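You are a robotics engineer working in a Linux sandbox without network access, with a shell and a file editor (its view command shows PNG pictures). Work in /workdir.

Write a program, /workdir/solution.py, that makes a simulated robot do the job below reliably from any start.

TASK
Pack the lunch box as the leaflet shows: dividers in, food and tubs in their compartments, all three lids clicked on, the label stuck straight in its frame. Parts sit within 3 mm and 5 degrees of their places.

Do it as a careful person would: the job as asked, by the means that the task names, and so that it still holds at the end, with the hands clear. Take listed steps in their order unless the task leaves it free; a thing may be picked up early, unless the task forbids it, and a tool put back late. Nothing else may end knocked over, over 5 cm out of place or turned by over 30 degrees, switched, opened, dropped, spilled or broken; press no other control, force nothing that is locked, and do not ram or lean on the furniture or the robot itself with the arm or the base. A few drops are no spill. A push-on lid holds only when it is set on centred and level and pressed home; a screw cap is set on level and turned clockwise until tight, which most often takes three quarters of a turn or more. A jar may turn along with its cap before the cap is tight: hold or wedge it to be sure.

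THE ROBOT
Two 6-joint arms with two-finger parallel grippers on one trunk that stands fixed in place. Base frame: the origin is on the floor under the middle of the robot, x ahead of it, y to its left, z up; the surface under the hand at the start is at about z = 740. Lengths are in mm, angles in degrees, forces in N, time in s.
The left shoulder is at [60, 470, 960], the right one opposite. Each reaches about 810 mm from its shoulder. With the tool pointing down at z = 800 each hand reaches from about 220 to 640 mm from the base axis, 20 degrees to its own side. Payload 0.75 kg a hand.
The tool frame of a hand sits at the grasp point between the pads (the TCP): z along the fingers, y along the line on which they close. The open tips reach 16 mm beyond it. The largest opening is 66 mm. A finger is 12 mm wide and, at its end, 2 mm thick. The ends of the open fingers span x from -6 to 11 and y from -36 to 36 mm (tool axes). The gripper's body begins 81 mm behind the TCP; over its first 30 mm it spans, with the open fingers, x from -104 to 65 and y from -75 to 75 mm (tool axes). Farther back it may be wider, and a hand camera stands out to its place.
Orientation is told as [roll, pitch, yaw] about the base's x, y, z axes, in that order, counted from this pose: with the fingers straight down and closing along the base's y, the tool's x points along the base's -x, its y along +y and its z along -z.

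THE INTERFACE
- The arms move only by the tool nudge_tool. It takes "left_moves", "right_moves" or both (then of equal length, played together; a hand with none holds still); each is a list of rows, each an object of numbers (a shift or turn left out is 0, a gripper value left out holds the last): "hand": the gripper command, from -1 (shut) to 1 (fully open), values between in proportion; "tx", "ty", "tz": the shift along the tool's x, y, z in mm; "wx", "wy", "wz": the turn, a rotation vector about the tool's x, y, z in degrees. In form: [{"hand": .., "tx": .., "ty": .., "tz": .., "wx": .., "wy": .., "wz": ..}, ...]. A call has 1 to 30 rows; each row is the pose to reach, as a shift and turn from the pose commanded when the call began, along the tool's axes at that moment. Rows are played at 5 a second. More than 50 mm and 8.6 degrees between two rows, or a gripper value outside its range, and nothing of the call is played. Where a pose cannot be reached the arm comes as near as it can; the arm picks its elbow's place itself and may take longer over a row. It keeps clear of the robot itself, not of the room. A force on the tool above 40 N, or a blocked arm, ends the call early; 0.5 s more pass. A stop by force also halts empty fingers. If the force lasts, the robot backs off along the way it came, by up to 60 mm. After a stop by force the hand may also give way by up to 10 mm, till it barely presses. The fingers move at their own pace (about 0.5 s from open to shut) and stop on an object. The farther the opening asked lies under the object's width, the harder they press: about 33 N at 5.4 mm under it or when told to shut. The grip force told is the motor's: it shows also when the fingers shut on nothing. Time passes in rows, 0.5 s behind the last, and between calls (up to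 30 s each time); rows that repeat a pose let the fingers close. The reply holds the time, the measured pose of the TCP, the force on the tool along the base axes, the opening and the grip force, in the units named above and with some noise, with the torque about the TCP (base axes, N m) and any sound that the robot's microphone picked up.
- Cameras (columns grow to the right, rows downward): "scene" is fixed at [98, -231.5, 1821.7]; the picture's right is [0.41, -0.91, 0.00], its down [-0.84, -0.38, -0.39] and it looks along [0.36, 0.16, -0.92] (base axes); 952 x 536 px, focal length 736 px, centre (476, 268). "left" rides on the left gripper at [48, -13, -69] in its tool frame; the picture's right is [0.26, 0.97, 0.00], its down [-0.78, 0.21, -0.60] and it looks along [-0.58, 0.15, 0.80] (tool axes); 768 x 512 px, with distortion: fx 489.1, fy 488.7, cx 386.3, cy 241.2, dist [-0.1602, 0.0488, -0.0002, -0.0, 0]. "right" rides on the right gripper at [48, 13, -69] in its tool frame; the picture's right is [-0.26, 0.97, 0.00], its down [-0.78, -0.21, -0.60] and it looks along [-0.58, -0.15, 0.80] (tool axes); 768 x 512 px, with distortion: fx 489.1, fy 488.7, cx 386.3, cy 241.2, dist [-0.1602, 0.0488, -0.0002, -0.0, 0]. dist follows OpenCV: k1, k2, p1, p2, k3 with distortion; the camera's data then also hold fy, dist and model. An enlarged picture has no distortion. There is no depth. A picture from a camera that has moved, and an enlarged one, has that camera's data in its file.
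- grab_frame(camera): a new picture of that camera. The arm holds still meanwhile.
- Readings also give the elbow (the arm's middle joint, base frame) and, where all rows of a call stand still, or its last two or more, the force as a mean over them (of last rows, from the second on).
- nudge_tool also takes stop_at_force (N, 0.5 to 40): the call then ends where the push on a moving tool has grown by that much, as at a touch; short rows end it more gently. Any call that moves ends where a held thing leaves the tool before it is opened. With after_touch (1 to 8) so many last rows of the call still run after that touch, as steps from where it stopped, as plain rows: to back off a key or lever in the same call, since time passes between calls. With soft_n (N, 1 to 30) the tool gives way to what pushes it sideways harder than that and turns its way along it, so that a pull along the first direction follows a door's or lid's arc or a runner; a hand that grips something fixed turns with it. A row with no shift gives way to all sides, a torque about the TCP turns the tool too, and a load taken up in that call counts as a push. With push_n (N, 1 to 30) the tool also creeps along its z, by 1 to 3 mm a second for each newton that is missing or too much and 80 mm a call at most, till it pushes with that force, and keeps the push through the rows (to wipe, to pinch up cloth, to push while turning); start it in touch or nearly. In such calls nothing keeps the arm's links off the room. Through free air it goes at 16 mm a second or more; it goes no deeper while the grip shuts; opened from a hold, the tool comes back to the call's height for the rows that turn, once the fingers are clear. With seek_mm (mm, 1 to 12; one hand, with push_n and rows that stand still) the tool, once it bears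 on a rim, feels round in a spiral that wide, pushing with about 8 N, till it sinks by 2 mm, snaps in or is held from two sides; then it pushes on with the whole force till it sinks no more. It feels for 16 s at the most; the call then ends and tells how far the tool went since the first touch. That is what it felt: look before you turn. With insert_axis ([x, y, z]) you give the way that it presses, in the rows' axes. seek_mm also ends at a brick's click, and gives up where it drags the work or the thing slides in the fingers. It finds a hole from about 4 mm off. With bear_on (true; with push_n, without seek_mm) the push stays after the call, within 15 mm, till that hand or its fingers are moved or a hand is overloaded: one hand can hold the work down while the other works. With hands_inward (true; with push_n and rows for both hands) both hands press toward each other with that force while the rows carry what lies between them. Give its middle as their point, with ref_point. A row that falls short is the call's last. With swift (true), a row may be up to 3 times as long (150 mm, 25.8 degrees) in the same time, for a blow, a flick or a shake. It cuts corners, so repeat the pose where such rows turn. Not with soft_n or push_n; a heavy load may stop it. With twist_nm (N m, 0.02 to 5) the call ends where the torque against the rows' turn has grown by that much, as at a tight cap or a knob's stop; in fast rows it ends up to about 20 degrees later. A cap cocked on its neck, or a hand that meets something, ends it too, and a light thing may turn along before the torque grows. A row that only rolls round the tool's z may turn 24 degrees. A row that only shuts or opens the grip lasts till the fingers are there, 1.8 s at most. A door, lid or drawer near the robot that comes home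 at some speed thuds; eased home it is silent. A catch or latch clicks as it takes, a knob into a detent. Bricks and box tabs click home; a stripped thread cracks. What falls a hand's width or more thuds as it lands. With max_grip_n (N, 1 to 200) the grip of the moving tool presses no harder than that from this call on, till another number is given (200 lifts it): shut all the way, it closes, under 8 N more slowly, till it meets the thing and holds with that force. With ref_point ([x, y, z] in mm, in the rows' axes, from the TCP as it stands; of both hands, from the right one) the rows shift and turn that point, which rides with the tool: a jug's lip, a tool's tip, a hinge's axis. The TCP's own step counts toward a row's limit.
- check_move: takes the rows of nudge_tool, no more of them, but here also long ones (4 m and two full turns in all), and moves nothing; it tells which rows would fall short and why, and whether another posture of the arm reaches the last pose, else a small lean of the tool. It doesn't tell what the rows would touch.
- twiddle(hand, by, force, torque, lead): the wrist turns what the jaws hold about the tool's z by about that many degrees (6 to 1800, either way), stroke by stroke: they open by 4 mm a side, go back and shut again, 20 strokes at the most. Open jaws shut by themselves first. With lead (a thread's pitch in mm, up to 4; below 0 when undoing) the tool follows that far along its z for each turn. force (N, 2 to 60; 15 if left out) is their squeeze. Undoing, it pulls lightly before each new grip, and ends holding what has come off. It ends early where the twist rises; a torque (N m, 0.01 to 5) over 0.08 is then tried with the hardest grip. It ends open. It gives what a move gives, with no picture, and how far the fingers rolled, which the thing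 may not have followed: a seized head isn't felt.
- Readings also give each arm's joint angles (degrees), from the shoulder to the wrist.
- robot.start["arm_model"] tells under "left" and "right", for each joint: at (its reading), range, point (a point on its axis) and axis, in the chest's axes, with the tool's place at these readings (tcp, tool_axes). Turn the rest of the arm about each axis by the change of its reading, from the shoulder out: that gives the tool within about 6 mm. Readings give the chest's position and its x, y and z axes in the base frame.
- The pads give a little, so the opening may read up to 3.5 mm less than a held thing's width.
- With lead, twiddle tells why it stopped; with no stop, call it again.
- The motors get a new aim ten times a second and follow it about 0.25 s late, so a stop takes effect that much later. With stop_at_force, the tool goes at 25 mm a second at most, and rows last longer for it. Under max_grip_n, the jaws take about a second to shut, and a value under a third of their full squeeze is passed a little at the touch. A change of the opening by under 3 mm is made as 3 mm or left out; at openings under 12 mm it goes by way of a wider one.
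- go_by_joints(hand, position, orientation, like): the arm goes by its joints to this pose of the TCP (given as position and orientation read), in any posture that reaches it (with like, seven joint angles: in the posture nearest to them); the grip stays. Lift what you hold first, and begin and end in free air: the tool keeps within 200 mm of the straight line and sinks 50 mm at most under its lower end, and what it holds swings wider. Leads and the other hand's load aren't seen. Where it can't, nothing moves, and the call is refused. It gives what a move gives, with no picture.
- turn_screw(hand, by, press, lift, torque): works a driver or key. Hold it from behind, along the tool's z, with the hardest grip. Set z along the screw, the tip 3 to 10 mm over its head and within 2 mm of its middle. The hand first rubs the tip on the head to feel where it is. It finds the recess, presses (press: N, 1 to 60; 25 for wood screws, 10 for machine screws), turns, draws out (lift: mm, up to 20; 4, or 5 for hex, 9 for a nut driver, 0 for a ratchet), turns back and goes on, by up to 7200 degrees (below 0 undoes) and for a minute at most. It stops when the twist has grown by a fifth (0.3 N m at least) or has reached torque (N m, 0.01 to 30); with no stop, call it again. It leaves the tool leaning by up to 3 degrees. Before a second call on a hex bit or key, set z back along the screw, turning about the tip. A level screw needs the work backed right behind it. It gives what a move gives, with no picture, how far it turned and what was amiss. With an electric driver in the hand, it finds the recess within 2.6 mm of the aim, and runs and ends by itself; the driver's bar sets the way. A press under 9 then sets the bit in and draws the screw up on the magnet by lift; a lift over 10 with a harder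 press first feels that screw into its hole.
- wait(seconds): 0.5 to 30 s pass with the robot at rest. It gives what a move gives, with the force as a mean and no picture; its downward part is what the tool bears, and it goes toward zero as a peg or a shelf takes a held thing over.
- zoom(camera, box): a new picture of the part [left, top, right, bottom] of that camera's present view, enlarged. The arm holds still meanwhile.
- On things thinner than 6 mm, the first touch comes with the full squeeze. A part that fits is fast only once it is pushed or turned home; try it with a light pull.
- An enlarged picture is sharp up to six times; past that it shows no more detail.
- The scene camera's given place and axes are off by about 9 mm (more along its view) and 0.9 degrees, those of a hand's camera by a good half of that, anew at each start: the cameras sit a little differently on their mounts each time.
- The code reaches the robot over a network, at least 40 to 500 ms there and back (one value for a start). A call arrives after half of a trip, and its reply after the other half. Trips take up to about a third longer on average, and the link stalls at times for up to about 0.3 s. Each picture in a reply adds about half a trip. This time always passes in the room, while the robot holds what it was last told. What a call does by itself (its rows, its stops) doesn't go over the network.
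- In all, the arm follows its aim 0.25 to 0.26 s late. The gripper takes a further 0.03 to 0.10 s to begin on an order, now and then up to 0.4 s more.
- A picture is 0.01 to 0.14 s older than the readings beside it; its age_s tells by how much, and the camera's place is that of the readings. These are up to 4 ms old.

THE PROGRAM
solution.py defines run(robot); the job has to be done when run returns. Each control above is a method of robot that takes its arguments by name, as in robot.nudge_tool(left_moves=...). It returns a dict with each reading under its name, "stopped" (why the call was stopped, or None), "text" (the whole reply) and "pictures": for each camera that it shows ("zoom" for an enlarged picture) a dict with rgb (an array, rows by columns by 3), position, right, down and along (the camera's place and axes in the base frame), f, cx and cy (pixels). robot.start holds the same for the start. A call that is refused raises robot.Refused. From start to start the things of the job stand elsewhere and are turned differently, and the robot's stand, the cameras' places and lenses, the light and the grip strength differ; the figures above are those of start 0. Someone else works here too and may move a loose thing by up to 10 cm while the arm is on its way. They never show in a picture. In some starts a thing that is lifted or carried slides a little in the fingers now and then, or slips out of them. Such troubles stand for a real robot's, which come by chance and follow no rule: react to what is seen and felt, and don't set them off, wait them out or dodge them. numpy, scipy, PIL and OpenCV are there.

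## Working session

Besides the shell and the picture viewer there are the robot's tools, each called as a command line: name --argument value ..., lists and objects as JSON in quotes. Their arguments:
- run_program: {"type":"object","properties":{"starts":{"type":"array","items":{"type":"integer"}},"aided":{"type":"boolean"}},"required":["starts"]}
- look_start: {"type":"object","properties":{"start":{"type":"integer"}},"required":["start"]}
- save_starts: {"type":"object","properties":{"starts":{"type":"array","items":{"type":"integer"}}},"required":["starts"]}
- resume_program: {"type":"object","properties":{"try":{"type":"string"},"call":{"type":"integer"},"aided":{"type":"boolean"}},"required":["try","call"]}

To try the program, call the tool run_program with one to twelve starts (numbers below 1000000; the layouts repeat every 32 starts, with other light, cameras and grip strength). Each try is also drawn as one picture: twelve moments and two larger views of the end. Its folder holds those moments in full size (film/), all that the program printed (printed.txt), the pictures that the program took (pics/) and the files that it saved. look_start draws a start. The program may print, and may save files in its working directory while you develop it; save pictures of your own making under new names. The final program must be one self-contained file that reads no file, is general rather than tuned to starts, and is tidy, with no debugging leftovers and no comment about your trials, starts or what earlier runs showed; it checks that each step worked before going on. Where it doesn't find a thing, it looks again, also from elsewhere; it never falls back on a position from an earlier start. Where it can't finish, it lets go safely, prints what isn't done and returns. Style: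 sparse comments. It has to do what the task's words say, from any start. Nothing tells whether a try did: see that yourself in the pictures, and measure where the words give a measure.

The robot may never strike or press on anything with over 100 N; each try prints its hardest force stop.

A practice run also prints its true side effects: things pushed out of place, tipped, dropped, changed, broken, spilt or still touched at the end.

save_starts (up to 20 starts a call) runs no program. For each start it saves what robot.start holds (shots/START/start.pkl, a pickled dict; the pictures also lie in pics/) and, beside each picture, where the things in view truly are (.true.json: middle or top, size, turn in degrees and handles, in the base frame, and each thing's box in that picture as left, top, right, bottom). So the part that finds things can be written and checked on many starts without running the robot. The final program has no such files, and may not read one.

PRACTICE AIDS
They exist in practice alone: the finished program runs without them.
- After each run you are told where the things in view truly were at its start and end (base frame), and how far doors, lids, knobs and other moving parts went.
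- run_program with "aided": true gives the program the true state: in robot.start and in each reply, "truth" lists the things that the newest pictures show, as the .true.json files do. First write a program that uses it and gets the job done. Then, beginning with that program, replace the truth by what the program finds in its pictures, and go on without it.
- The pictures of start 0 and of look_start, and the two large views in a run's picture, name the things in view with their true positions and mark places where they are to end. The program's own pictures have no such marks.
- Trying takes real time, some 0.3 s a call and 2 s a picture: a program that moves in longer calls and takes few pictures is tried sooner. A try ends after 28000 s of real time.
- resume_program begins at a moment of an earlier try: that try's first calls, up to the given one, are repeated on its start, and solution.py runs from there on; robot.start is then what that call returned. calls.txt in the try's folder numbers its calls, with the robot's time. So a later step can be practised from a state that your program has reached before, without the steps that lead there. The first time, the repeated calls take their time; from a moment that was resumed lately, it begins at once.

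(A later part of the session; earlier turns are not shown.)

```bash
cd /workdir; cat src/60_cell.py; cat dev/x_div.py dev/x_common.py dev/x_all.py dev/build.sh dev/log.sh
```

```text
# ---------------------------------------------------------------- seeing and moving

# Where to look first: the middle and half size of a part of the table, counted from the box.
ZONES = [((235, 0), (115, 250), (LONG, SHORT)), ((-40, 365), (150, 195), (CROQUETTE, RIB, BITE, ROLL)),
         ((195, 210), (225, 135), (SAUCE, RADISH, TUB_LID)), ((215, 445), (205, 125), (SAUCE, RADISH, TUB_LID)),
         ((85, -295), (200, 120), (LABEL, BIG_LID))]
CARRY = TABLE + 64
FLOORS = {LONG: 6.0, SHORT: 6.0, CROQUETTE: FLOOR, RIB: FLOOR, BITE: FLOOR, ROLL: FLOOR, LABEL: 75.5}


class Cell:
    """The robot with its calibrated cameras, and what it knows of the things."""

    def __init__(self, robot, things):
        self.robot, self.things = robot, things
        self.right, self.left = self.arms = [Arm(robot, "right"), Arm(robot, "left")]
        self.scene_pose = told_pose(robot.start["pictures"]["scene"])
        self.scene_white = np.ones(3)
        self.wide = self.home = self.tray = None
        self.box = Thing(LUNCH_BOX)
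        self.fixtures, self.leaflet = [], []

    def of_kind(self, *kinds):
        return [thing for thing in self.things if thing.kind in kinds]

    def solids(self, *without):
        solids = self.fixtures + [PLATFORM]
        if self.box.kind is CLOSED_BOX:
            solids += [solid_of(CLOSED_BOX, self.box.pose)]
            solids += [Solid(self.box.pose * Pose([x, 0, CLOSED_BOX.height]), 7, 42, 16) for x in (-80, 80)]
        elif self.box.pose:
            solids += walls(self.box.pose, *BOX, 3)
        if self.tray:
            solids += walls(self.tray, *TRAY, 5)
        return solids + [solid_of(thing.kind, thing.pose) for thing in self.things if thing.pose and thing not in without]

    def route(self, arm, start, end, points, load):
        """A way by the joints that keeps these points of the tool clear of everything."""
        solids = self.solids(load) + [Solid(standing(0, 0, 0), 2000, 2000, TABLE)]
        if self.box.pose:
            solids.append(solid_of(LUNCH_BOX, self.box.pose))
        needed = clearance([arm.forward(start), arm.forward(end)], points, solids, 22.0).min() - 2
        for lift in (0, 1.5, 3, 5, 8, 12, 18, 26):
            path = arm.arc(start, end, lift)
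            between = [(p + q) / 2 for p, q in zip([start] + path, path)]
            if clearance([arm.forward(q) for q in path + between], points, solids).min() >= needed:
                break
        return path

    def aloft(self, arm, q, points, level):
        """The posture above q in which these points of the tool clear a level, drawn in as far as that takes."""
        pose = arm.forward(q)
        rise = level - pose(points)[:, 2].min()
        if rise < 3:
            return q
        inward = unit((arm.shoulder - pose.p) * [1, 1, 0])
        for back in range(0, 200, 3):
            high = arm.joints(pose.up(rise).shifted(inward * back), q, 2, 1)
            if high is not None:
                return high
        raise Failed("the %s hand can't rise" % arm.side)

    def travel(self, arm, goal, load=None, held=None, gap=None, level=CARRY):
        """Rises, goes by the joints and comes down on a pose or posture; held is the load's pose in tool axes."""
        end = arm.joints(goal, None, 1, 1) if isinstance(goal, Pose) else goal
        if end is None:
            raise Failed("the %s hand can't reach its place" % arm.side)
        points = hand_points(round(max(arm.gap, arm.width, gap or 0)))
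        if load:
            points = np.vstack([points, held(surface(load.kind))])
        first, last = (self.aloft(arm, q, points, level) for q in (arm.q, end))
        path = arm.line(arm.forward(first), 100) + self.route(arm, first, last, points, load)
        path += arm.line(arm.forward(end), 90, last) if last is not end else []
        if not arm.track(path, gap) or norm(arm.pose.p - arm.forward(end).p) > 18:
            raise Mishap("the %s hand was stopped on its way" % arm.side)

    def park(self, arm, posture=READY):
        arm.offset = arm.calibrated
        for _ in range(3):
            if np.abs(arm.q - posture).max() < 4:
                return
            try:
                self.travel(arm, posture, level=CARRY + 15)
            except Mishap as mishap:
                dbg("   mishap", mishap)
                continue

    def masked(self, view, own=None):
        for arm in self.arms:
            for part in arm_parts(arm, arm.q)[:4 if arm is own else None]:
                view.hide(part, 5 if own else 4 * view.pixels_per_mm(part[0]))
        if not own:
            dark = cv2.morphologyEx(np.uint8(view.rgb.max(2) < 0.62 * view.brightness), cv2.MORPH_CLOSE, np.ones((11, 11)))
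            view.hidden &= cv2.dilate(dark, np.ones((7, 7))) > 0
        return view

    def covering(self, arm, q):
        """The share of the big lid's frame that the arm would hide from the scene camera."""
        frame, covered = self.wide.project(self.box.pose.up(55)(BIG_LID.marks[0, ::12]), self.scene_pose), set()
        for part in arm_parts(arm, q):
            hull = cv2.convexHull(np.float32(self.wide.project(part, self.scene_pose)))
            covered |= {k for k, uv in enumerate(frame) if cv2.pointPolygonTest(hull, tuple(uv), False) > 0}
        return len(covered) / len(frame)

    def scene(self, centre=None, half=None):
        """The scene camera's view, enlarged round a place if one is given."""
        if centre is not None:
            a, b = np.broadcast_to(half, 2)
            uv = self.wide.project(block((-a, a), (-b, b), (0, 60)) + np.r_[centre[:2], TABLE], self.scene_pose)
            uv = np.clip(uv, 0, self.wide.size)
            if np.ptp(uv, axis=0).min() > 20:
                reply = self.robot.zoom(camera="scene", box=[int(v) for v in np.r_[uv.min(0), uv.max(0)]])
                view = View(reply["pictures"]["zoom"], self.scene_pose, self.scene_white)
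                return self.masked(view)
        self.wide = View(self.robot.grab_frame(camera="scene")["pictures"]["scene"], self.scene_pose, self.scene_white)
        return self.masked(self.wide)

    def glance(self, arm):
        picture = arm.picture()
        return self.masked(View(picture, arm.pose * arm.mount, arm.white), arm)

    def trimmed_glance(self, arm, *covers):
        """A glance, after which the arm's offsets suit its present posture by what it sees of the rim and the dividers."""
        view = self.glance(arm)
        blocked, start = view.hidden.copy(), view.pose
        for points in covers:
            view.hide(points, 10)
        red, grey = (cv2.GaussianBlur(image, (0, 0), 1.0) for image in
                     (vividness(view.rgb, 1, view.brightness) / 0.3, view.grey / (0.08 * view.brightness)))
        marks = [(grey, rim_outline(self.box.pose, start.p))]
        for thing in self.things:
            if thing.slotted:
                marks.append((red, placed(thing.pose, silhouette(thing.kind.hull, thing.pose.inv()(start.p), 3.0))))
            elif thing.box:
                view.hide(thing.pose(thing.kind.hull), 8)
        parts = [(view, image, 0.25, lambda y, outline=outline: placed(start * (arm.forward(arm.q + y) * arm.mount).inv(), outline))
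                 for image, outline in marks]
        x, _, hits, in_sight = fit_edges(parts, [0.35, 0.25, 0.3, 0.7, 0.7, 0.7], (28, 14, 6, 3), slack=1.5)
        dbg("   trim", arm.pose.to(arm.forward(arm.q + x)), hits, in_sight)
        if hits > max(25, 0.25 * in_sight):
            arm.offset = arm.offset + x
        view.pose, view.hidden = arm.pose * arm.mount, blocked
        return view

    def scene_on_box(self, box):
        """Where the scene camera is if the box stands as given, or None."""
        close = self.scene(box.p, 160).ridges(5, box.p)
        rim, sigma = placed(box, RIM_LINE), [9, 9, 16, 0.5, 0.5, 0.7]
        close.pose = best_shifts(close, close.grey, rim, 48, 3.0)[0]
        pose, _, hits, in_sight = fit_camera(close, close.grey, rim, 0.01, (12, 6, 3, 2, 2), sigma)
        dbg("   scene", self.scene_pose.to(pose), hits, in_sight)
        return pose if hits > 0.8 * max(in_sight, 200) else None

    def calibrate(self):
        for arm in self.arms:
            self.park(arm, ASIDE)
        for _ in range(4):
            box = find_box(self.scene())
            before = box and self.scene_on_box(box)
            if not before:
                continue
            self.scene_white = table_tint(self.wide, box)
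            self.box.put(box)
            calibration, agreed = Calibration(self.arms, box), True
            for arm in self.arms:
                agreed = calibration.run(arm) and agreed
                self.park(arm, ASIDE)
            dbg("calibration", calibration.x, np.linalg.norm(calibration.errors(calibration.x), axis=1), calibration.apply(calibration.x), [a.play for a in self.arms])
            after = self.scene_on_box(box)
            rim = box(RIM[0])
            if agreed and after and np.abs((before.inv()(rim) - after.inv()(rim))[:, :2]).max() < 1.5:
                self.box.put(calibration.box)
                self.home = calibration.box.p
                self.scene_pose = calibration.box * box.inv() * after
                return
        raise Failed("the cameras couldn't be calibrated on the box")

    def taken(self, kind, pose, by):
        """Whether another thing is known to stand there."""
        others = [thing for thing in self.things
                  if thing.pose and thing is not by and not thing.slotted and abs(thing.pose.p[2] - pose.p[2]) < 15]
        return by is not self.box and any(Solid(thing.pose, *thing.kind.half, 100, thing.kind.corner).distance(pose.p + 20 * UP)
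                   < max(10, kind.half[1] / 3) for thing in others)

    def sight(self, view, thing, candidates):
        """The first of a search's candidates that is free and fits the thing's outline, or None."""
        kind = thing.look
        for score, pose in candidates[:8]:
            if score > 0.22 and not self.taken(kind, pose, thing):
                pose, fitting, visible = fit_pose(kind, pose, [view], reach=2.5)
                dbg("      sight", kind.name, pose.p, "%.1f score %.2f fit %.2f vis %.2f like %.2f" % (pose.yaw, score, fitting, visible, kind.likeness(view, pose)), truth_of("", pose.p))
                if fitting > (0.8 if kind in (LUNCH_BOX, CLOSED_BOX, LABEL) else 0.3 + 0.3 / kind.rough ** 2) and visible > 0.2:
                    return pose
        return None

    def resight(self, view, thing, reach, turn):
        """Corrects the pose of a thing that stands about where it did. Returns whether it is seen."""
        view = view.ridges(5, thing.pose.p) if thing is self.box else view
        pose = self.sight(view, thing, [(1, thing.pose)]) if thing is self.box else None
        if not pose:
            pose = self.sight(view, thing, search(view, thing.look, thing.pose.p, reach, thing.pose.p[2], thing.pose.yaw, turn, 0.35))
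        if pose:
            thing.put(Pose(pose.p, thing.pose.R) if thing.kind.round or not turn else pose, thing.box)
        return bool(pose)

    def track_box(self):
        """A close view of the box; finds it anew if it has been moved."""
        for attempt in range(4):
            view = self.scene(self.box.pose.p, 105 + 35 * np.abs(self.box.pose.R[:2, 0]))
            if self.resight(view, self.box, 12, 4):
                return view
            for arm in self.arms * (attempt == 1):
                self.park(arm, ASIDE)
            self.resight(self.scene(self.box.pose.p, 260), self.box, 130, 50)
        raise Failed("the box isn't to be found")

    def floor_at(self, p):
        for pose, half in ((self.box.pose, BOX), (self.tray, TRAY)):
            if pose and (np.abs(pose.inv()(p))[:2] < half[:2]).all():
                return TABLE + FLOOR
        return TABLE

    def seek(self, view, thing, centre, half):
        """Looks for a lost thing in a view. Returns whether it is found."""
        kind = thing.kind
        floor = TABLE + FLOORS.get(kind, 0.0) * (kind in (LONG, SHORT, LABEL))
        pose = self.sight(view, thing, search(view, kind, centre, half, floor, thing.last.yaw if thing.last else -90))
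        if not pose:
            return False
        sight = pose(UP * kind.level) - view.pose.p
        pose = pose.shifted(sight * (max(floor, self.floor_at(pose.p)) - floor) / sight[2])
        inside = (np.abs(self.box.pose.inv()(pose.p))[:2] < BOX[:2]).all()
        thing.put(pose, self.box if inside else None)
        return True

    def find(self, thing):
        """Looks round where a thing was last seen and where its kind is laid out, then with the arms elsewhere."""
        areas = [(thing.last.p, np.array([130, 130]))] if thing.last else []
        areas += [(self.home[:2] + shift, np.add(half, 60)) for shift, half, kinds in ZONES if thing.kind in kinds]
        for posture in (READY, ASIDE):
            for arm in self.arms:
                self.park(arm, posture)
            for centre, half in areas:
                if self.seek(self.scene(centre, half + thing.kind.half[0]), thing, centre, half):
                    return
        raise Failed("the %s isn't to be found" % thing.kind.name)

    def update(self, thing):
        """Makes sure of where a loose thing and its neighbours stand."""
        centre = thing.pose.p
        view = self.scene(centre, 130)
        for other in self.things:
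            if other.pose and not other.box and norm((other.pose.p - centre)[:2]) < 110:
                if view.shows(other.pose(other.kind.hull)).mean() > 0.9 and not self.resight(view, other, 6, 4):
                    other.lose()
        for other in self.things:
            if not other.pose:
                self.find(other)

    def survey(self):
        for shift, half, kinds in ZONES:
            centre, half = self.home[:2] + shift, np.array(half, float)
            view = self.scene(centre, half + 25)
            for kind in kinds:
                missing = [thing for thing in self.of_kind(kind) if not thing.pose]
                candidates = missing and search(view, kind, centre, half, TABLE + FLOORS.get(kind, 0.0), -90,
                                                30 if isinstance(kind, Divider) else 90)
                for thing in missing:
                    thing.put(self.sight(view, thing, candidates))
        self.furnish()

    def furnish(self):
        """Places the tray, the rack, the leaflet and the dispenser by the things that they hold."""
        food = [thing.pose.p[:2] for thing in self.of_kind(CROQUETTE, RIB, BITE, ROLL) if thing.pose]
        if len(food) > 4:
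            centre, size, angle = cv2.minAreaRect(np.float32(food))
            self.tray = standing(*centre, TABLE, angle + 90 * (size[0] < size[1]))
        dividers = [thing.pose for thing in self.of_kind(LONG, SHORT) if thing.pose]
        if dividers:
            middle = np.mean([pose.p for pose in dividers], 0)
            self.fixtures.append(Solid(standing(*middle[:2], TABLE, dividers[0].yaw), 72, 50, 17))
            back = max(pose.p[0] for pose in dividers) + 60
            self.leaflet = [Solid(Pose([back, middle[1], TABLE], ry(15)) * Pose([50, 0, 0]), 50, 270, 320)]
        label = self.of_kind(LABEL)[0]
        if label.pose:
            if label.pose.R[0, 1] < 0:
                label.put(label.pose * Pose(R=rz(180)))
            self.fixtures.append(Solid(label.pose * Pose([0, 53, TABLE - label.pose.p[2]]), 59, 55, 75))


def surface(kind):
    """Points on a thing's surface."""
    if len(kind.hull) > 8:
        return kind.hull[::2]
    return block(*(np.linspace(-h, h, int(h / 8) + 2) for h in kind.half), (0, kind.height))


_slot = Packer.slot_in
def _bad(self, arm, kind, goal, held):
    rng = np.random.default_rng(int(abs(goal.p[0]) * 100))
    e = rng.choice([-1, 1], 3) * [3.5, 0.7, 2.5]
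    dbg('   inject', e)
    _slot(self, arm, kind, goal, held * Pose(e))
Packer.slot_in = _bad
def run(robot):
    c = boot(robot)
    try:
        c.pack(c.things[:3]); print('DONE')
    except (Failed, robot.Refused) as reason:
        print('FAILED', reason); _tb.print_exc(file=_sys.stdout); c.let_go()


def boot(robot):
    c = restored()
    if c:
        for a in c.arms:
            a.read(robot.start)
            if not hasattr(a, 'calibrated'): a.calibrated = a.offset
        for t in c.things + [c.box]:
            t.tries = 0
            for k, v in vars(Thing(LUNCH_BOX)).items():
                if not hasattr(t, k): setattr(t, k, v)
    else:
        c = Job(robot, leaflet()); c.calibrate(); dbg('box', c.box.pose.p, c.box.pose.yaw, truth_of('cream lunch'), [a.white for a in c.arms], c.scene_white)
        c.survey()
        for t in c.things:
            if not t.pose: dbg(t.kind.name, 'MISSING')
        for a in c.arms: c.park(a)
    return c


def run(robot):
    c = boot(robot)
    try:
        contents = [t for t in c.things if t.kind not in (TUB_LID, BIG_LID, LABEL)]
        if c.box.kind is LUNCH_BOX:
            c.pack(contents)
            for tub in c.of_kind(RADISH, SAUCE): c.cap(tub, contents)
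            c.close()
        c.stick()
        print('DONE')
    except (Failed, robot.Refused) as reason:
        print('FAILED', reason); _tb.print_exc(file=_sys.stdout); c.let_go()
#!/bin/bash
# build.sh final | build.sh [-r RUN CALL] [extra dev files]
cd /workdir
if [ "$1" = final ]; then cat src/*.py | grep -v -E '^\s*(dbg|checkpoint)\(' > solution.py
else
  cat src/*.py > solution.py
  if [ "$1" = -r ]; then
    python3 -c "
import glob,base64,zlib
f=glob.glob('runs/%03d_*/cp_$3.pkl'%int('$2'))[0]
print('\n_CALL=$3\n_STATE=%r'%base64.b64encode(zlib.compress(open(f,'rb').read())).decode())" >> solution.py || exit 1
    shift 3
  fi
  cat "$@" dev/wrap.py >> solution.py
fi
python3 -m py_compile solution.py
#!/bin/bash
# log.sh RUN [pattern to drop]
grep -v -E "${2:-lower|sight|divider}" /workdir/runs/$(printf %03d $1)_*${3}/dev.txt | cut -c1-210
```

```bash
cd /workdir; cat dev/calls.py; cat dev/wrap.py | head -70; grep -v -E "sight|lies" runs/040_start18/dev.txt | cut -c1-200 | head -70
```

```text
exec(open('/workdir/dev/lib.py').read())
# calls.py run first last [word]
n=sys.argv[1]; L=load(n); src=open(rundir(n)+'/solution.py').read()
first=int(src.split('\n_CALL=')[1].split()[0]) if '\n_CALL=' in src else 0
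for i in range(int(sys.argv[2]),int(sys.argv[3])+1):
    name,kw,r=L[i-first]
    if name=='nudge_tool':
        s='left' if 'left_moves' in kw else 'right'; rows=kw[s+'_moves']; last=rows[-1]
        print(i,r['time_s'],s,len(rows),np.array([last.get(k,0) for k in('tx','ty','tz','wx','wy','wz')]),r[s+'_position'],r[s+'_orientation'],'F',r[s+'_ft_force'],'w',r[s+'_width'],r[s+'_finger_force'],r['stopped'] or '',[l for l in r['text'].split('\n') if 'heard' in l] or '')
    else: print(i,name,kw.get('camera'),[(t['name'][:12],t['centre'],t['yaw'],t['tilt']) for t in r.get('truth',[]) if len(sys.argv)>4 and any(w in t['name'] for w in sys.argv[4:])])


import pickle as _pickle, sys as _sys, traceback as _tb, time as _time, io as _io, base64 as _b64, zlib as _zlib
np.set_printoptions(precision=2, suppress=True, linewidth=220)
_R = [None]
def dbg(*a):
    print('[%d]' % getattr(_R[0], 'n', 0), *a)
def truth_of(word, near=None):
    ts = [t for t in (getattr(_R[0], 'truth', None) or []) if word in t['name']]
    if near is not None: ts = sorted(ts, key=lambda t: norm(np.array(t['centre'][:2]) - near[:2]))[:1]
    return [(t['centre'], t['yaw'], t['tilt']) for t in ts]
class _P(_pickle.Pickler):
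    def persistent_id(s, o):
        if o is _R[0]: return 'robot'
        if isinstance(o, (type, Kind)):
            for k, v in list(globals().items()):
                if v is o and not k.startswith('_'): return 'g:' + k
        if isinstance(o, np.ndarray) and o.size > 20000: return 'z:' + repr(o.shape)
        if isinstance(o, dict) and 'pictures' in o: return 'reply'
class _U(_pickle.Unpickler):
    def persistent_load(s, i):
        return _R[0] if i == 'robot' else _R[0].start if i == 'reply' else globals()[i[2:]] if i[0] == 'g' else np.zeros(eval(i[2:]), np.uint8)
def checkpoint(state):
    with open('cp_%d.pkl' % _R[0].n, 'wb') as f: _P(f).dump(state)
    print('== checkpoint', _R[0].n, 't', getattr(_R[0], 't', 0))
def restored():
    s = globals().get('_STATE')
    if s: _R[0].n = _CALL
    return s and _U(_io.BytesIO(_zlib.decompress(_b64.b64decode(s)))).load()
class _Log:
    def __init__(s, robot):
        s._r = robot; s.start = robot.start; s.Refused = robot.Refused; s.n = 0; s.truth = robot.start.get('truth'); s.t = 0
        s._f = open('log.pkl', 'wb'); s._put('start', {}, robot.start)
    def _put(s, name, kw, r):
        r = dict(r); r['pictures'] = {c: {k: v for k, v in p.items() if k != 'rgb'} for c, p in r.get('pictures', {}).items()}
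        _pickle.dump((name, kw, r), s._f); s._f.flush()
    def __getattr__(s, name):
        def call(**kw):
            try: r = getattr(s._r, name)(**kw)
            except s.Refused as e: print('   <refused>', name, e, kw if name[0] == 'g' else ''); raise
            s._put(name, kw, r); s.n += 1; s.t = r.get('time_s', s.t)
            if r.get('pictures') and 'truth' in r: s.truth = r['truth']
            if r.get('stopped') or r.get('heard') or 'out of reach' in r['text']:
                print('   <call %d t=%s>' % (s.n, r.get('time_s')), r.get('stopped'), [l for l in r['text'].split('\n') if 'heard' in l or 'out of reach' in l])
            return r
        return call
_glance, _scene = Cell.glance, Cell.scene
def _keep(v):
    with open('views.pkl', 'ab') as f: _pickle.dump((_R[0].n, v.pose.p, v.pose.R, np.packbits(v.hidden), v.white), f)
    return v
Cell.glance = lambda s, *a: _keep(_glance(s, *a))
Cell.scene = lambda s, *a: _keep(_scene(s, *a))
_run = run
def run(robot):
    out = _sys.stdout; _sys.stdout = open('dev.txt', 'w', buffering=1); t0 = _time.time()
    try:
        _R[0] = _Log(robot); _run(_R[0])
    except Exception:
        _tb.print_exc(file=_sys.stdout); print(_tb.format_exc()[-300:], file=out)
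    finally:
        print('real %.0f s, cpu %.0f s, sim %s' % (_time.time() - t0, _time.process_time(), _R[0].t)); _sys.stdout = out
def true_seat(thing):
    b = truth_of('cream lunch'); word = {'rice roll': 'roll', 'tub lid': 'round tub'}.get(thing.kind.name, thing.kind.name); t = truth_of(word, thing.pose.p)
    if not b or not t: return ''
    box = standing(*b[0][0][:2], TABLE, b[0][1] + round(wrap(thing.box.pose.yaw - b[0][1]) / 180) * 180)
    box = standing(*box.p, box.yaw + 0.5 * np.clip(wrap(thing.box.pose.yaw - box.yaw), -0.5, 0.5))
    return 'true', (box.inv()(t[0][0]) - thing.place.p - UP * thing.kind.height / 2).round(1), round(wrap(t[0][1] - box.yaw - thing.place.yaw, 180)), t[0][2]
Solid.bevel = 0.0
[4]    scene [-4.69  4.64 19.71 -0.04  0.11 -0.65] 374 374
[57] calibration [-0.97 -0.06 -0.18  1.08  2.7   1.68  0.25 -0.75  2.27 -3.82 -0.51  0.12 -0.19  1.06 -0.12  0.11 -0.65 -1.98 -0.11 -0.14 -0.48 -0.63  3.7  -0.02 -0.12 -0.33  0.12 -4.66 -0.12] [3.96 2
[58]    scene [-4.79  4.65 19.7  -0.04  0.11 -0.64] 374 374
[58] box [ 451.12 -188.66  740.  ] -90.11732417067009 [([456.0, -185.0, 765.0], -89.0, 0)] [array([1.11, 0.98, 0.91]), array([1.14, 1.01, 0.86])] [1.07 0.99 0.94]
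== checkpoint 65 t 154.0
[66] long divider right boxed cost 17.0 lean 21 [ 451.12 -188.66  744.  ] [13.51 62.98 41.37 17.55 60.59 98.21] [ 24.04  32.76 102.34  27.75  37.99  90.16]
[68]    mishap the long divider isn't where it was
== checkpoint 71 t 166.2
[73] long divider right boxed cost 17.0 lean 21 [ 451.17 -188.77  744.  ] [13.52 62.97 41.4  17.55 60.58 98.21] [ 24.02  32.76 102.34  27.75  38.    90.14]
[75]    spot [ 0.46 -0.04 -0.07]
[77]       lower [ 2.62  0.94  0.   -0.05 -0.38  0.21] [0.8 0.4 1.4]
[82]    grip [-1.49 -0.27 -2.28 -0.04  0.37  0.07] width 2.2 force 32.3
[85]    trim [-0.44  0.31 -0.41  0.05  0.09  0.02] 37 37
[85]    in hand [ 1.36  0.04 -2.    0.    0.25  0.05] fit 0.98 vis 0.32 [ 449.56 -188.76  808.5 ] -90.2 0.3 [([454.0, -184.0, 828.0], -89.0, 0)]
[85]    inject [ 3.5 -0.7  2.5]
[91]       slot 1 [-0.9  -0.64  0.47  0.56 -0.35  0.12] [1.7 1.1 2.6]
[92]       slot 1 [-0.35  0.39  0.33  0.24  0.09  0.03] [-3.1 -1.  -0.3]
[93]       slot 1 [ 1.78  2.37  4.82  0.6  -0.66  0.01] [-5.9 -3.4  3.7]
[94]       lower [ 0.22  1.18  2.8   0.51 -0.48 -0.15] [1.5 0.2 3.8]
[95]       lower [ 1.38  1.15  2.23  0.33 -0.21 -0.07] [-6.7 -3.   4.7]
[96]       lower [ 4.24  2.79 14.81  0.8  -1.14 -0.12] [-3.5 -2.8 23. ]
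[96]    mishap the right hand met something on its way down
[99]    trim [ 0.08  0.27  0.15  0.06 -0.02 -0.01] 38 38
[99]    in hand [ 1.92 -0.25 -6.47  0.24  0.74 -2.04] fit 0.32 vis 0.31 [ 445.5  -190.91  800.64] -87.8 0.4 [([451.0, -185.0, 823.0], -89.0, 10)]
[99]    inject [ 3.5 -0.7  2.5]
[107]       slot 1 [-1.81 -0.97 -3.43 -0.06  0.43  0.31] [0.8 0.1 2.6]
[108]       slot 1 [-1.77 -0.69 -1.7  -0.23  0.41  0.51] [ 6.8  4.1 -3.3]
[109]       slot 1 [ 0.35 -0.42 -2.4   0.02  0.34  0.2 ] [-6.5 -3.9  0. ]
[110]       lower [-0.55 -1.33 -1.17  0.17  0.33  0.06] [ 0.3 -0.4  6.8]
[111]       lower [ 2.96  1.78 14.58  1.16 -0.68 -0.13] [-9.5 -7.6 24.2]
[111]    mishap the right hand met something on its way down
[114]    trim [ 0.01  0.12 -0.09  0.03 -0.   -0.01] 37 37
[114]    in hand [ 1.61 -0.25 -6.37  0.2   0.06 -2.09] fit 0.30 vis 0.31 [ 449.24 -189.57  800.75] -87.6 1.0 [([454.0, -184.0, 823.0], -89.0, 9)]
[114]    inject [ 3.5  0.7 -2.5]
[122]       slot 1 [-1.96 -0.46 -3.4  -0.19  0.45 -0.02] [-0.2 -0.5  1. ]
[123]       slot 1 [-2.13  0.5  -2.69  0.06  0.53  0.12] [ 6.6  3.8 -3.3]
[124]       slot 1 [ 0.34  0.49 -1.97  0.01  0.16  0.2 ] [-5.9 -3.6  1.5]
[125]       lower [-2.64  2.04 -1.74  0.04  0.34  0.43] [0.5 0.4 2.7]
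[126]       lower [ 0.94  2.56  9.75  0.7  -0.3  -0.03] [-6.1 -3.8 20.1]
[126]    mishap the right hand met something on its way down
[129]    trim [-0.02  0.05  0.29 -0.   -0.01  0.03] 36 36
[129]    in hand [ 1.19 -0.38 -6.    0.15  0.34 -2.23] fit 0.31 vis 0.31 [ 455.45 -188.02  802.91] -88.6 0.4 [([458.0, -184.0, 765.0], -90.0, 0)]
[129]    inject [ 3.5 -0.7 -2.5]
[132]       slot 1 [-0.42 -0.28 -2.21 -0.05  0.08  0.42] [1. 0. 3.]
[133]       slot 1 [-0.88 -0.11 -1.66  0.1  -0.03  0.27] [ 6.1  3.5 -4.3]
[134]       slot 1 [ 0.57  0.24  0.18 -0.09 -0.03  0.23] [-6.  -3.9  0.7]
[135]       lower [-1.22  1.17 -1.39 -0.16  0.05  0.42] [1.6 0.8 2.7]
[136]       lower [ 1.47  0.87  9.87  0.6  -0.13 -0.06] [-6.6 -2.8 18. ]
[136]    mishap the right hand met something on its way down
[139]    trim [-0.07 -0.02 -0.24 -0.    0.02 -0.  ] 38 38
[139]    in hand [ 1.3  -0.05 -6.72  0.04  0.22 -1.84] fit 0.32 vis 0.31 [ 451.52 -189.61  805.45] -89.0 0.1 [([457.0, -184.0, 828.0], -90.0, 10)]
[139]    inject [3.5 0.7 2.5]
[144]       slot 1 [-0.65 -0.42 -3.16  0.18 -0.08  0.1 ] [0.2 0.3 2.8]
[145]       slot 1 [-0.76  0.53 -1.51 -0.02  0.17  0.12] [ 6.6  3.9 -4.1]
[146]       slot 1 [ 0.21  0.73 -1.17 -0.07 -0.11  0.26] [-4.9 -2.8  0.6]
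[147]       lower [ 0.7   0.18 -0.55  0.05 -0.02 -0.14] [-0.7  0.6  3.4]
[148]       lower [ 4.61  3.01 14.21  1.04 -1.03 -0.33] [-10.   -7.8  24.1]
[148]    mishap the right hand met something on its way down
FAILED the long divider doesn't go into its place
Traceback (most recent call last):
  File "solution.py", line 2164, in run
    c.pack(c.things[:3]); print('DONE')
    ~~~~~~^^^^^^^^^^^^^^
  File "solution.py", line 1836, in pack
    self.fetch(thing)
    ~~~~~~~~~~^^^^^^^
  File "solution.py", line 1793, in fetch
    if self.move(thing, aside) or aside:
       ~~~~~~~~~^^^^^^^^^^^^^^
  File "solution.py", line 1763, in move
```

```bash
cd /workdir; for s in 46 17; do echo == $s; grep -v -E "sight|calib|scene" runs/040_start$s/dev.txt | cut -c1-170 | head -62; done
```

```text
== 46
[58] box [ 418.92 -157.15  740.  ] -3.8015697704419336 [([418.0, -158.0, 765.0], -4.0, 0)] [array([1.09, 0.98, 0.93]), array([1., 1., 1.])] [1.06 0.99 0.95]
== checkpoint 65 t 170.2
[66] long divider right boxed cost 24.5 lean 16 [ 418.92 -157.15  744.  ] [ 18.52  65.81  34.04   6.25  64.83 104.28] [34.92 48.93 67.61  6.68 71.33 35.75]
[68]    mishap the long divider isn't where it was
== checkpoint 71 t 183.3
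[73] long divider right boxed cost 24.5 lean 16 [ 418.89 -157.3   744.  ] [ 18.52  65.81  34.03   6.25  64.84 104.27] [34.91 48.9  67.66  6.68 71.3  35.74]
[75]    spot [0.15 0.   0.  ]
[77]       lower [-0.24  1.1  -2.34 -0.11  0.22 -0.16] [-13.7  -5.7   2.8]
[78]    grip [-0.35  1.09 -1.44 -0.22  0.31 -0.24] width 2.4 force 32.8
[81]    trim [-0.6   0.06 -0.17 -0.01  0.14  0.06] 45 45
[81]    in hand [-1.17 -0.28  0.65  0.06 -1.95  0.14] fit 0.99 vis 0.31 [ 416.7  -159.3   801.49] -3.8 2.5 [([415.0, -159.0, 823.0], -4.0, 2)]
[81]    inject [3.5 0.7 2.5]
[84]       slot -1 [ 0.16 -0.59  0.28 -0.19 -0.09 -0.05] [0.9 0.8 2.6]
[85]       slot -1 [ 2.08 -0.7   1.48 -0.01 -0.5  -0.07] [ 9.   5.9 -1.9]
[86]       slot -1 [ 2.23 -0.72  1.06 -0.04 -0.35 -0.15] [-6.1 -3.5  0.7]
[87]       lower [ 1.37 -0.82 -0.73 -0.23 -0.24 -0.01] [0.9 0.7 1.9]
[88]       lower [-0.71 -0.39  0.45 -0.18  0.46  0.09] [-0.1 -2.1  4. ]
[89]    release [-6.14 -0.05 -2.16  0.19  0.04  0.02] [ 2.8  1.  12.6]
[93]    lies long divider 0.96 [0.   0.16] ('true', array([-0.1,  1. ,  0. ]), 0, 0)
== checkpoint 93 t 234.9
[94] short divider right boxed cost 13.6 lean 20 [ 372.08 -154.73  744.  ] [16.63 64.12 38.78 19.52 68.68 98.95] [ 35.2   25.99 115.59  32.22  29.35 101.75]
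[96]    spot [-0.06 -0.   -0.01]
[98]       lower [ 0.25  0.08 -2.5  -0.07  0.18 -0.18] [-14.1  -5.1   1.6]
[99]    grip [ 0.04  0.88 -2.3   0.02  0.28 -0.14] width 1.8 force 32.9
[102]    trim [-1.59  0.74 -1.28 -0.67  0.12  0.12] 158 159
[102]    in hand [ 2.65  0.71 -6.26  0.1   1.27  0.27] fit 0.99 vis 0.32 [ 372.49 -153.98  810.39] -94.1 0.9 [([372.0, -154.0, 826.0], -94.0, 1)]
[102]    inject [ 3.5  0.7 -2.5]
[105]       slot -1 [ 0.35 -0.75 -1.08 -0.13 -0.03 -0.1 ] [1.2 0.3 2.7]
[106]       slot -1 [ 1.09 -1.26 -0.07 -0.44  0.05 -0.3 ] [-4.4 -4.1  1.1]
[107]       slot -1 [-0.48 -0.54  0.18 -0.19 -0.09 -0.04] [1.6 2.1 1.8]
[108]       lower [ 0.05 -0.1   0.49 -0.03 -0.24  0.25] [1.1 0.1 2.4]
[109]       lower [ 0.51  0.45  1.48  0.14 -0.22  0.08] [0.5 0.4 4.8]
[110]    release [ 1.2   7.55  3.97  0.54 -0.51  0.09] [-3.9 -3.7 13.9]
[114]    lies long divider 0.94 [0.   0.13] ('true', array([-0.1,  1. ,  0. ]), 0, 0)
[114]    lies short divider 0.96 [-0.08  0.  ] ('true', array([-0.2,  1.2,  0. ]), 0, 0)
== checkpoint 114 t 275.9
[115] short divider right boxed cost 5.5 lean 10 [ 453.96 -152.21  744.  ] [ 21.16  60.39  44.16   9.9   72.08 -72.66] [ 33.59  37.25  90.45  10.88  46.58 -59.77]
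[117]    spot [0.23 0.   0.07]
[119]       lower [-1.96 -0.51 -3.63 -0.4   0.61 -0.03] [-5.8 -2.9  1.4]
[124]    grip [-1.35 -0.3   0.67 -0.19  0.13 -0.01] width 1.8 force 33.2
[127]    trim [ 0.1  -0.37 -0.83  0.13  0.13  0.11] 114 220
[127]    in hand [-0.55 -0.15 -0.45 -0.02 -0.19  0.18] fit 0.90 vis 0.31 [ 454.92 -152.41  806.34] -94.1 0.3 [([453.0, -153.0, 827.0], -94.0, 0)]
[127]    inject [3.5 0.7 2.5]
[130]       slot 1 [-1.   -1.73 -2.24 -0.32 -0.06 -0.03] [-2.  -1.7  2.1]
[131]       slot 1 [-0.82  0.86 -0.02 -0.21 -0.07  0.17] [ 6.7  4.7 -3.7]
[132]       slot 1 [ 1.87  0.15  3.15  0.43 -0.45 -0.1 ] [-6.  -5.8  4.2]
[133]       lower [ 3.11 -0.85  2.36  0.11 -0.63 -0.13] [-0.8 -1.3  5.7]
[134]       lower [ 2.62  0.07  3.32  0.21 -0.64 -0.34] [-0.2 -1.6  7.7]
[135]       lower [ 4.22  1.68 15.94  0.8  -0.97  0.11] [-5.4 -5.7 22.6]
[135]    mishap the right hand met something on its way down
[138]    trim [ 0.35  0.64 -0.29  0.09 -0.07  0.04] 100 206
[138]    in hand [-0.74  1.29  3.36  0.12  0.77 -0.53] fit 0.19 vis 0.31 [ 448.7  -149.8   790.51] -93.3 1.4 [([449.0, -150.0, 822.0], -94.0, 15)]
[138]    inject [3.5 0.7 2.5]
[142]       slot 1 [-3.19 -0.88 -6.31 -0.19  0.63 -0.17] [0.1 0.1 1.2]
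[143]       slot 1 [-3.29 -0.21 -5.1  -0.39  0.65  0.23] [ 5.9  4.8 -3.1]
[144]       slot 1 [-1.43  1.44  0.06  0.27  0.38  0.21] [-7.1 -4.7  6.9]
[145]       lower [ 3.19  3.24 14.6   1.07 -0.96 -0.12] [-5.2 -4.6 24.2]
[145]    mishap the right hand met something on its way down
[148]    trim [ 0.02 -0.53  0.57 -0.08  0.13 -0.01] 96 193
[148]    in hand [-1.71  0.72  3.    0.1   0.49  0.43] fit 0.20 vis 0.31 [ 450.66 -150.9   788.12] -95.4 1.8 [([450.0, -151.0, 822.0], -95.0, 19)]
[148]    inject [ 3.5 -0.7 -2.5]
[154]       slot 1 [-1.13 -1.02 -4.13 -0.36  0.49 -0.06] [0.7 0.5 2.1]
== 17
[58] box [ 380.73 -133.75  740.  ] -91.0939866642898 [([382.0, -129.0, 765.0], -91.0, 0)] [array([1.14, 0.98, 0.88]), array([1.14, 0.97, 0.89])] [1.09 0.99 0.92]
== checkpoint 65 t 193.0
[66] long divider right boxed cost 11.7 lean 11 [ 380.73 -133.75  744.  ] [ 22.22  62.06  39.89  15.59  72.03 -79.23] [ 37.31  29.54 104.71  18.61  40.17 -60.63]
[69]    spot [-0.93 -0.14  0.07]
[71]       lower [ 1.24 -0.91 -2.33 -0.23  0.11 -0.2 ] [-14.4  -6.3   1.4]
[76]    grip [-0.74  0.42  1.7  -0.34 -0.31  0.08] width 2.1 force 32.7
[79]    trim [ 1.12 -1.87  0.18 -0.28 -0.05 -0.28] 51 51
[79]    in hand [-4.05 -0.22  3.39 -0.3  -0.37  0.1 ] fit 0.96 vis 0.39 [ 384.84 -131.56  803.37] -91.3 0.8 [([382.0, -129.0, 765.0], -91.0, 0)]
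[79]    inject [ 3.5  0.7 -2.5]
[84]       slot -1 [ 1.22  2.23  3.3   0.44 -0.43  0.18] [0.8 0.5 3.8]
[85]       slot -1 [ 1.92  0.69  3.38 -0.03 -0.42 -0.09] [-5.4 -5.7  3.1]
[86]       slot -1 [-0.42  0.8   2.05 -0.16 -0.28  0.36] [2.4 2.8 0.9]
[87]       lower [ 0.73  1.71  3.97  0.29 -0.56  0.04] [0.5 0.8 4.1]
[88]       lower [ 3.17  2.96 14.22  0.84 -0.87  0.1 ] [-6.2 -6.3 22.6]
[88]    mishap the right hand met something on its way down
[91]    trim [ 0.02 -0.42  0.1  -0.08  0.04 -0.06] 41 41
[91]    in hand [-10.53  -0.58  -3.58  -0.05 -10.79   0.19] fit 0.97 vis 0.38 [ 378.34 -126.14  801.63] -91.4 9.9 [([378.0, -125.0, 823.0], -91.0, 11)]
[91]    inject [-3.5 -0.7 -2.5]
[95]       slot 1 [-0.34  0.19 -2.25  0.07  0.01  0.02] [-0.5 -0.3  2.6]
[96]       slot 1 [-1.09  3.08 -1.49  0.05 -0.14  0.33] [ 5.4  5.1 -2.3]
[97]       slot 1 [ 0.32 -0.43 -1.98 -0.18  0.02 -0.19] [-6.  -4.4  0.3]
[98]       lower [ 0.71 -0.18 -1.71 -0.05 -0.04  0.17] [ 1.9 -0.1  2.3]
[99]       lower [-0.5   0.35 -0.91  0.3   0.08  0.  ] [0.9 1.2 2.6]
[100]    release [ 0.74 -5.71 -0.97 -0.07 -0.13  0.01] [-5.1 -3.8  5.6]
[103]    lies long divider 0.89 [-0.    0.95] ('true', array([0., 0., 0.]), 0, 0)
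== checkpoint 103 t 265.7
[104] short divider right boxed cost 5.0 lean 0 [ 380.61 -100.05  744.  ] [ 27.2   60.1   43.33   6.56  76.9  108.46] [44.61 43.32 77.05  6.56 59.96 45.78]
[106]    spot [0.14 0.02 0.03]
[108]       lower [-0.07 -0.5  -2.53 -0.3   0.34  0.13] [2.1 1.4 2.2]
[109]    grip [-0.14 -0.08 -3.89 -0.07  0.27  0.07] width 1.8 force 32.9
[112]    trim [ 0.66 -1.63 -0.42 -0.23  0.05 -0.13] 72 113
[112]    in hand [ 8.93  0.9  -7.48  0.33  2.59  0.65] fit 0.98 vis 0.28 [ 373.81 -101.82  810.13] -2.4 2.3 [([380.0, -97.0, 821.0], -2.0, 1)]
[112]    inject [ 3.5 -0.7  2.5]
[116]       slot -1 [-0.94  0.34  0.86  0.3  -0.04  0.24] [0.9 1.2 1.6]
[117]       slot -1 [ 2.7  -1.87  1.71  0.05  0.13 -0.19] [ 7.5  7.  -3.1]
[118]       slot -1 [ 1.41  1.63  8.09  0.29 -0.63  0.24] [-6.3 -5.9  8.6]
[119]       lower [ 1.99  2.76 13.7   0.9  -0.9   0.21] [-5.4 -4.9 16.2]
[119]    mishap the right hand met something on its way down
[122]    trim [ 0.34 -0.51 -0.1  -0.01  0.06  0.05] 65 100
[122]    in hand [ 1.19  0.27  3.57  0.   -5.19  0.36] fit 0.91 vis 0.27 [ 374.02 -101.03  789.26] -1.5 4.2 [([383.0, -97.0, 799.0], -1.0, 15)]
[122]    inject [-3.5  0.7  2.5]
[127]       slot -1 [-1.63 -0.92 -5.59 -0.41  0.26  0.25] [0.7 0.  1.9]
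[128]       slot -1 [ 0.65 -2.26 -5.77 -0.31  0.33 -0.49] [ 7.   6.7 -2.5]
[129]       slot -1 [ 1.92  1.22  4.24 -0.15 -0.3  -0.02] [-8.8 -7.7 10.2]
[130]       lower [ 2.57  2.17 12.9   0.36 -0.47 -0.13] [-3.  -3.4 23.1]
[130]    mishap the right hand met something on its way down
[133]    trim [ 0.59  0.3  -0.17  0.17 -0.06 -0.18] 62 101
[133]    in hand [ 1.94  0.27  0.93  0.03 -3.04  0.08] fit 0.94 vis 0.31 [ 374.74 -105.2   787.78] -0.4 2.1 [([386.0, -101.0, 795.0], 1.0, 15)]
[133]    inject [-3.5  0.7  2.5]
[138]       slot -1 [-0.96 -0.87 -1.57 -0.14  0.19 -0.07] [-0.8 -0.5  5. ]
[139]       slot -1 [ 3.7  -2.9  -1.47 -0.03 -0.41 -0.45] [7.6 6.1 0.2]
[140]       slot -1 [ 4.11 -1.83  5.45 -0.07 -0.46 -0.5 ] [-7.6 -8.7 10.9]
[141]       lower [ 2.21  1.04 13.46  0.72 -0.69 -0.31] [-7.2 -6.8 21.7]
[141]    mishap the right hand met something on its way down
[144]    trim [ 0.21 -0.26  0.04 -0.03 -0.02 -0.  ] 60 96
[144]    in hand [ 0.53  0.07  2.26 -0.02 -3.86  0.06] fit 0.94 vis 0.31 [ 379.1  -109.68  785.62] 0.6 2.9 [([389.0, -105.0, 795.0], 2.0, 15)]
[144]    inject [-3.5  0.7  2.5]
[148]       slot -1 [-2.01 -0.52 -4.49 -0.39  0.44  0.4 ] [-0.1  0.   2.2]
[149]       slot -1 [ 0.28 -1.83 -3.88 -0.31  0.14  0.3 ] [ 8.3  6.6 -2.1]
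[150]       slot -1 [-0.65  0.99  3.62 -0.04 -0.17  0.3 ] [-8.9 -6.5  8.1]
[151]       lower [ 0.05  2.71 12.72  0.67 -0.32  0.03] [-3.1 -1.7 20.1]
[151]    mishap the right hand met something on its way down
```

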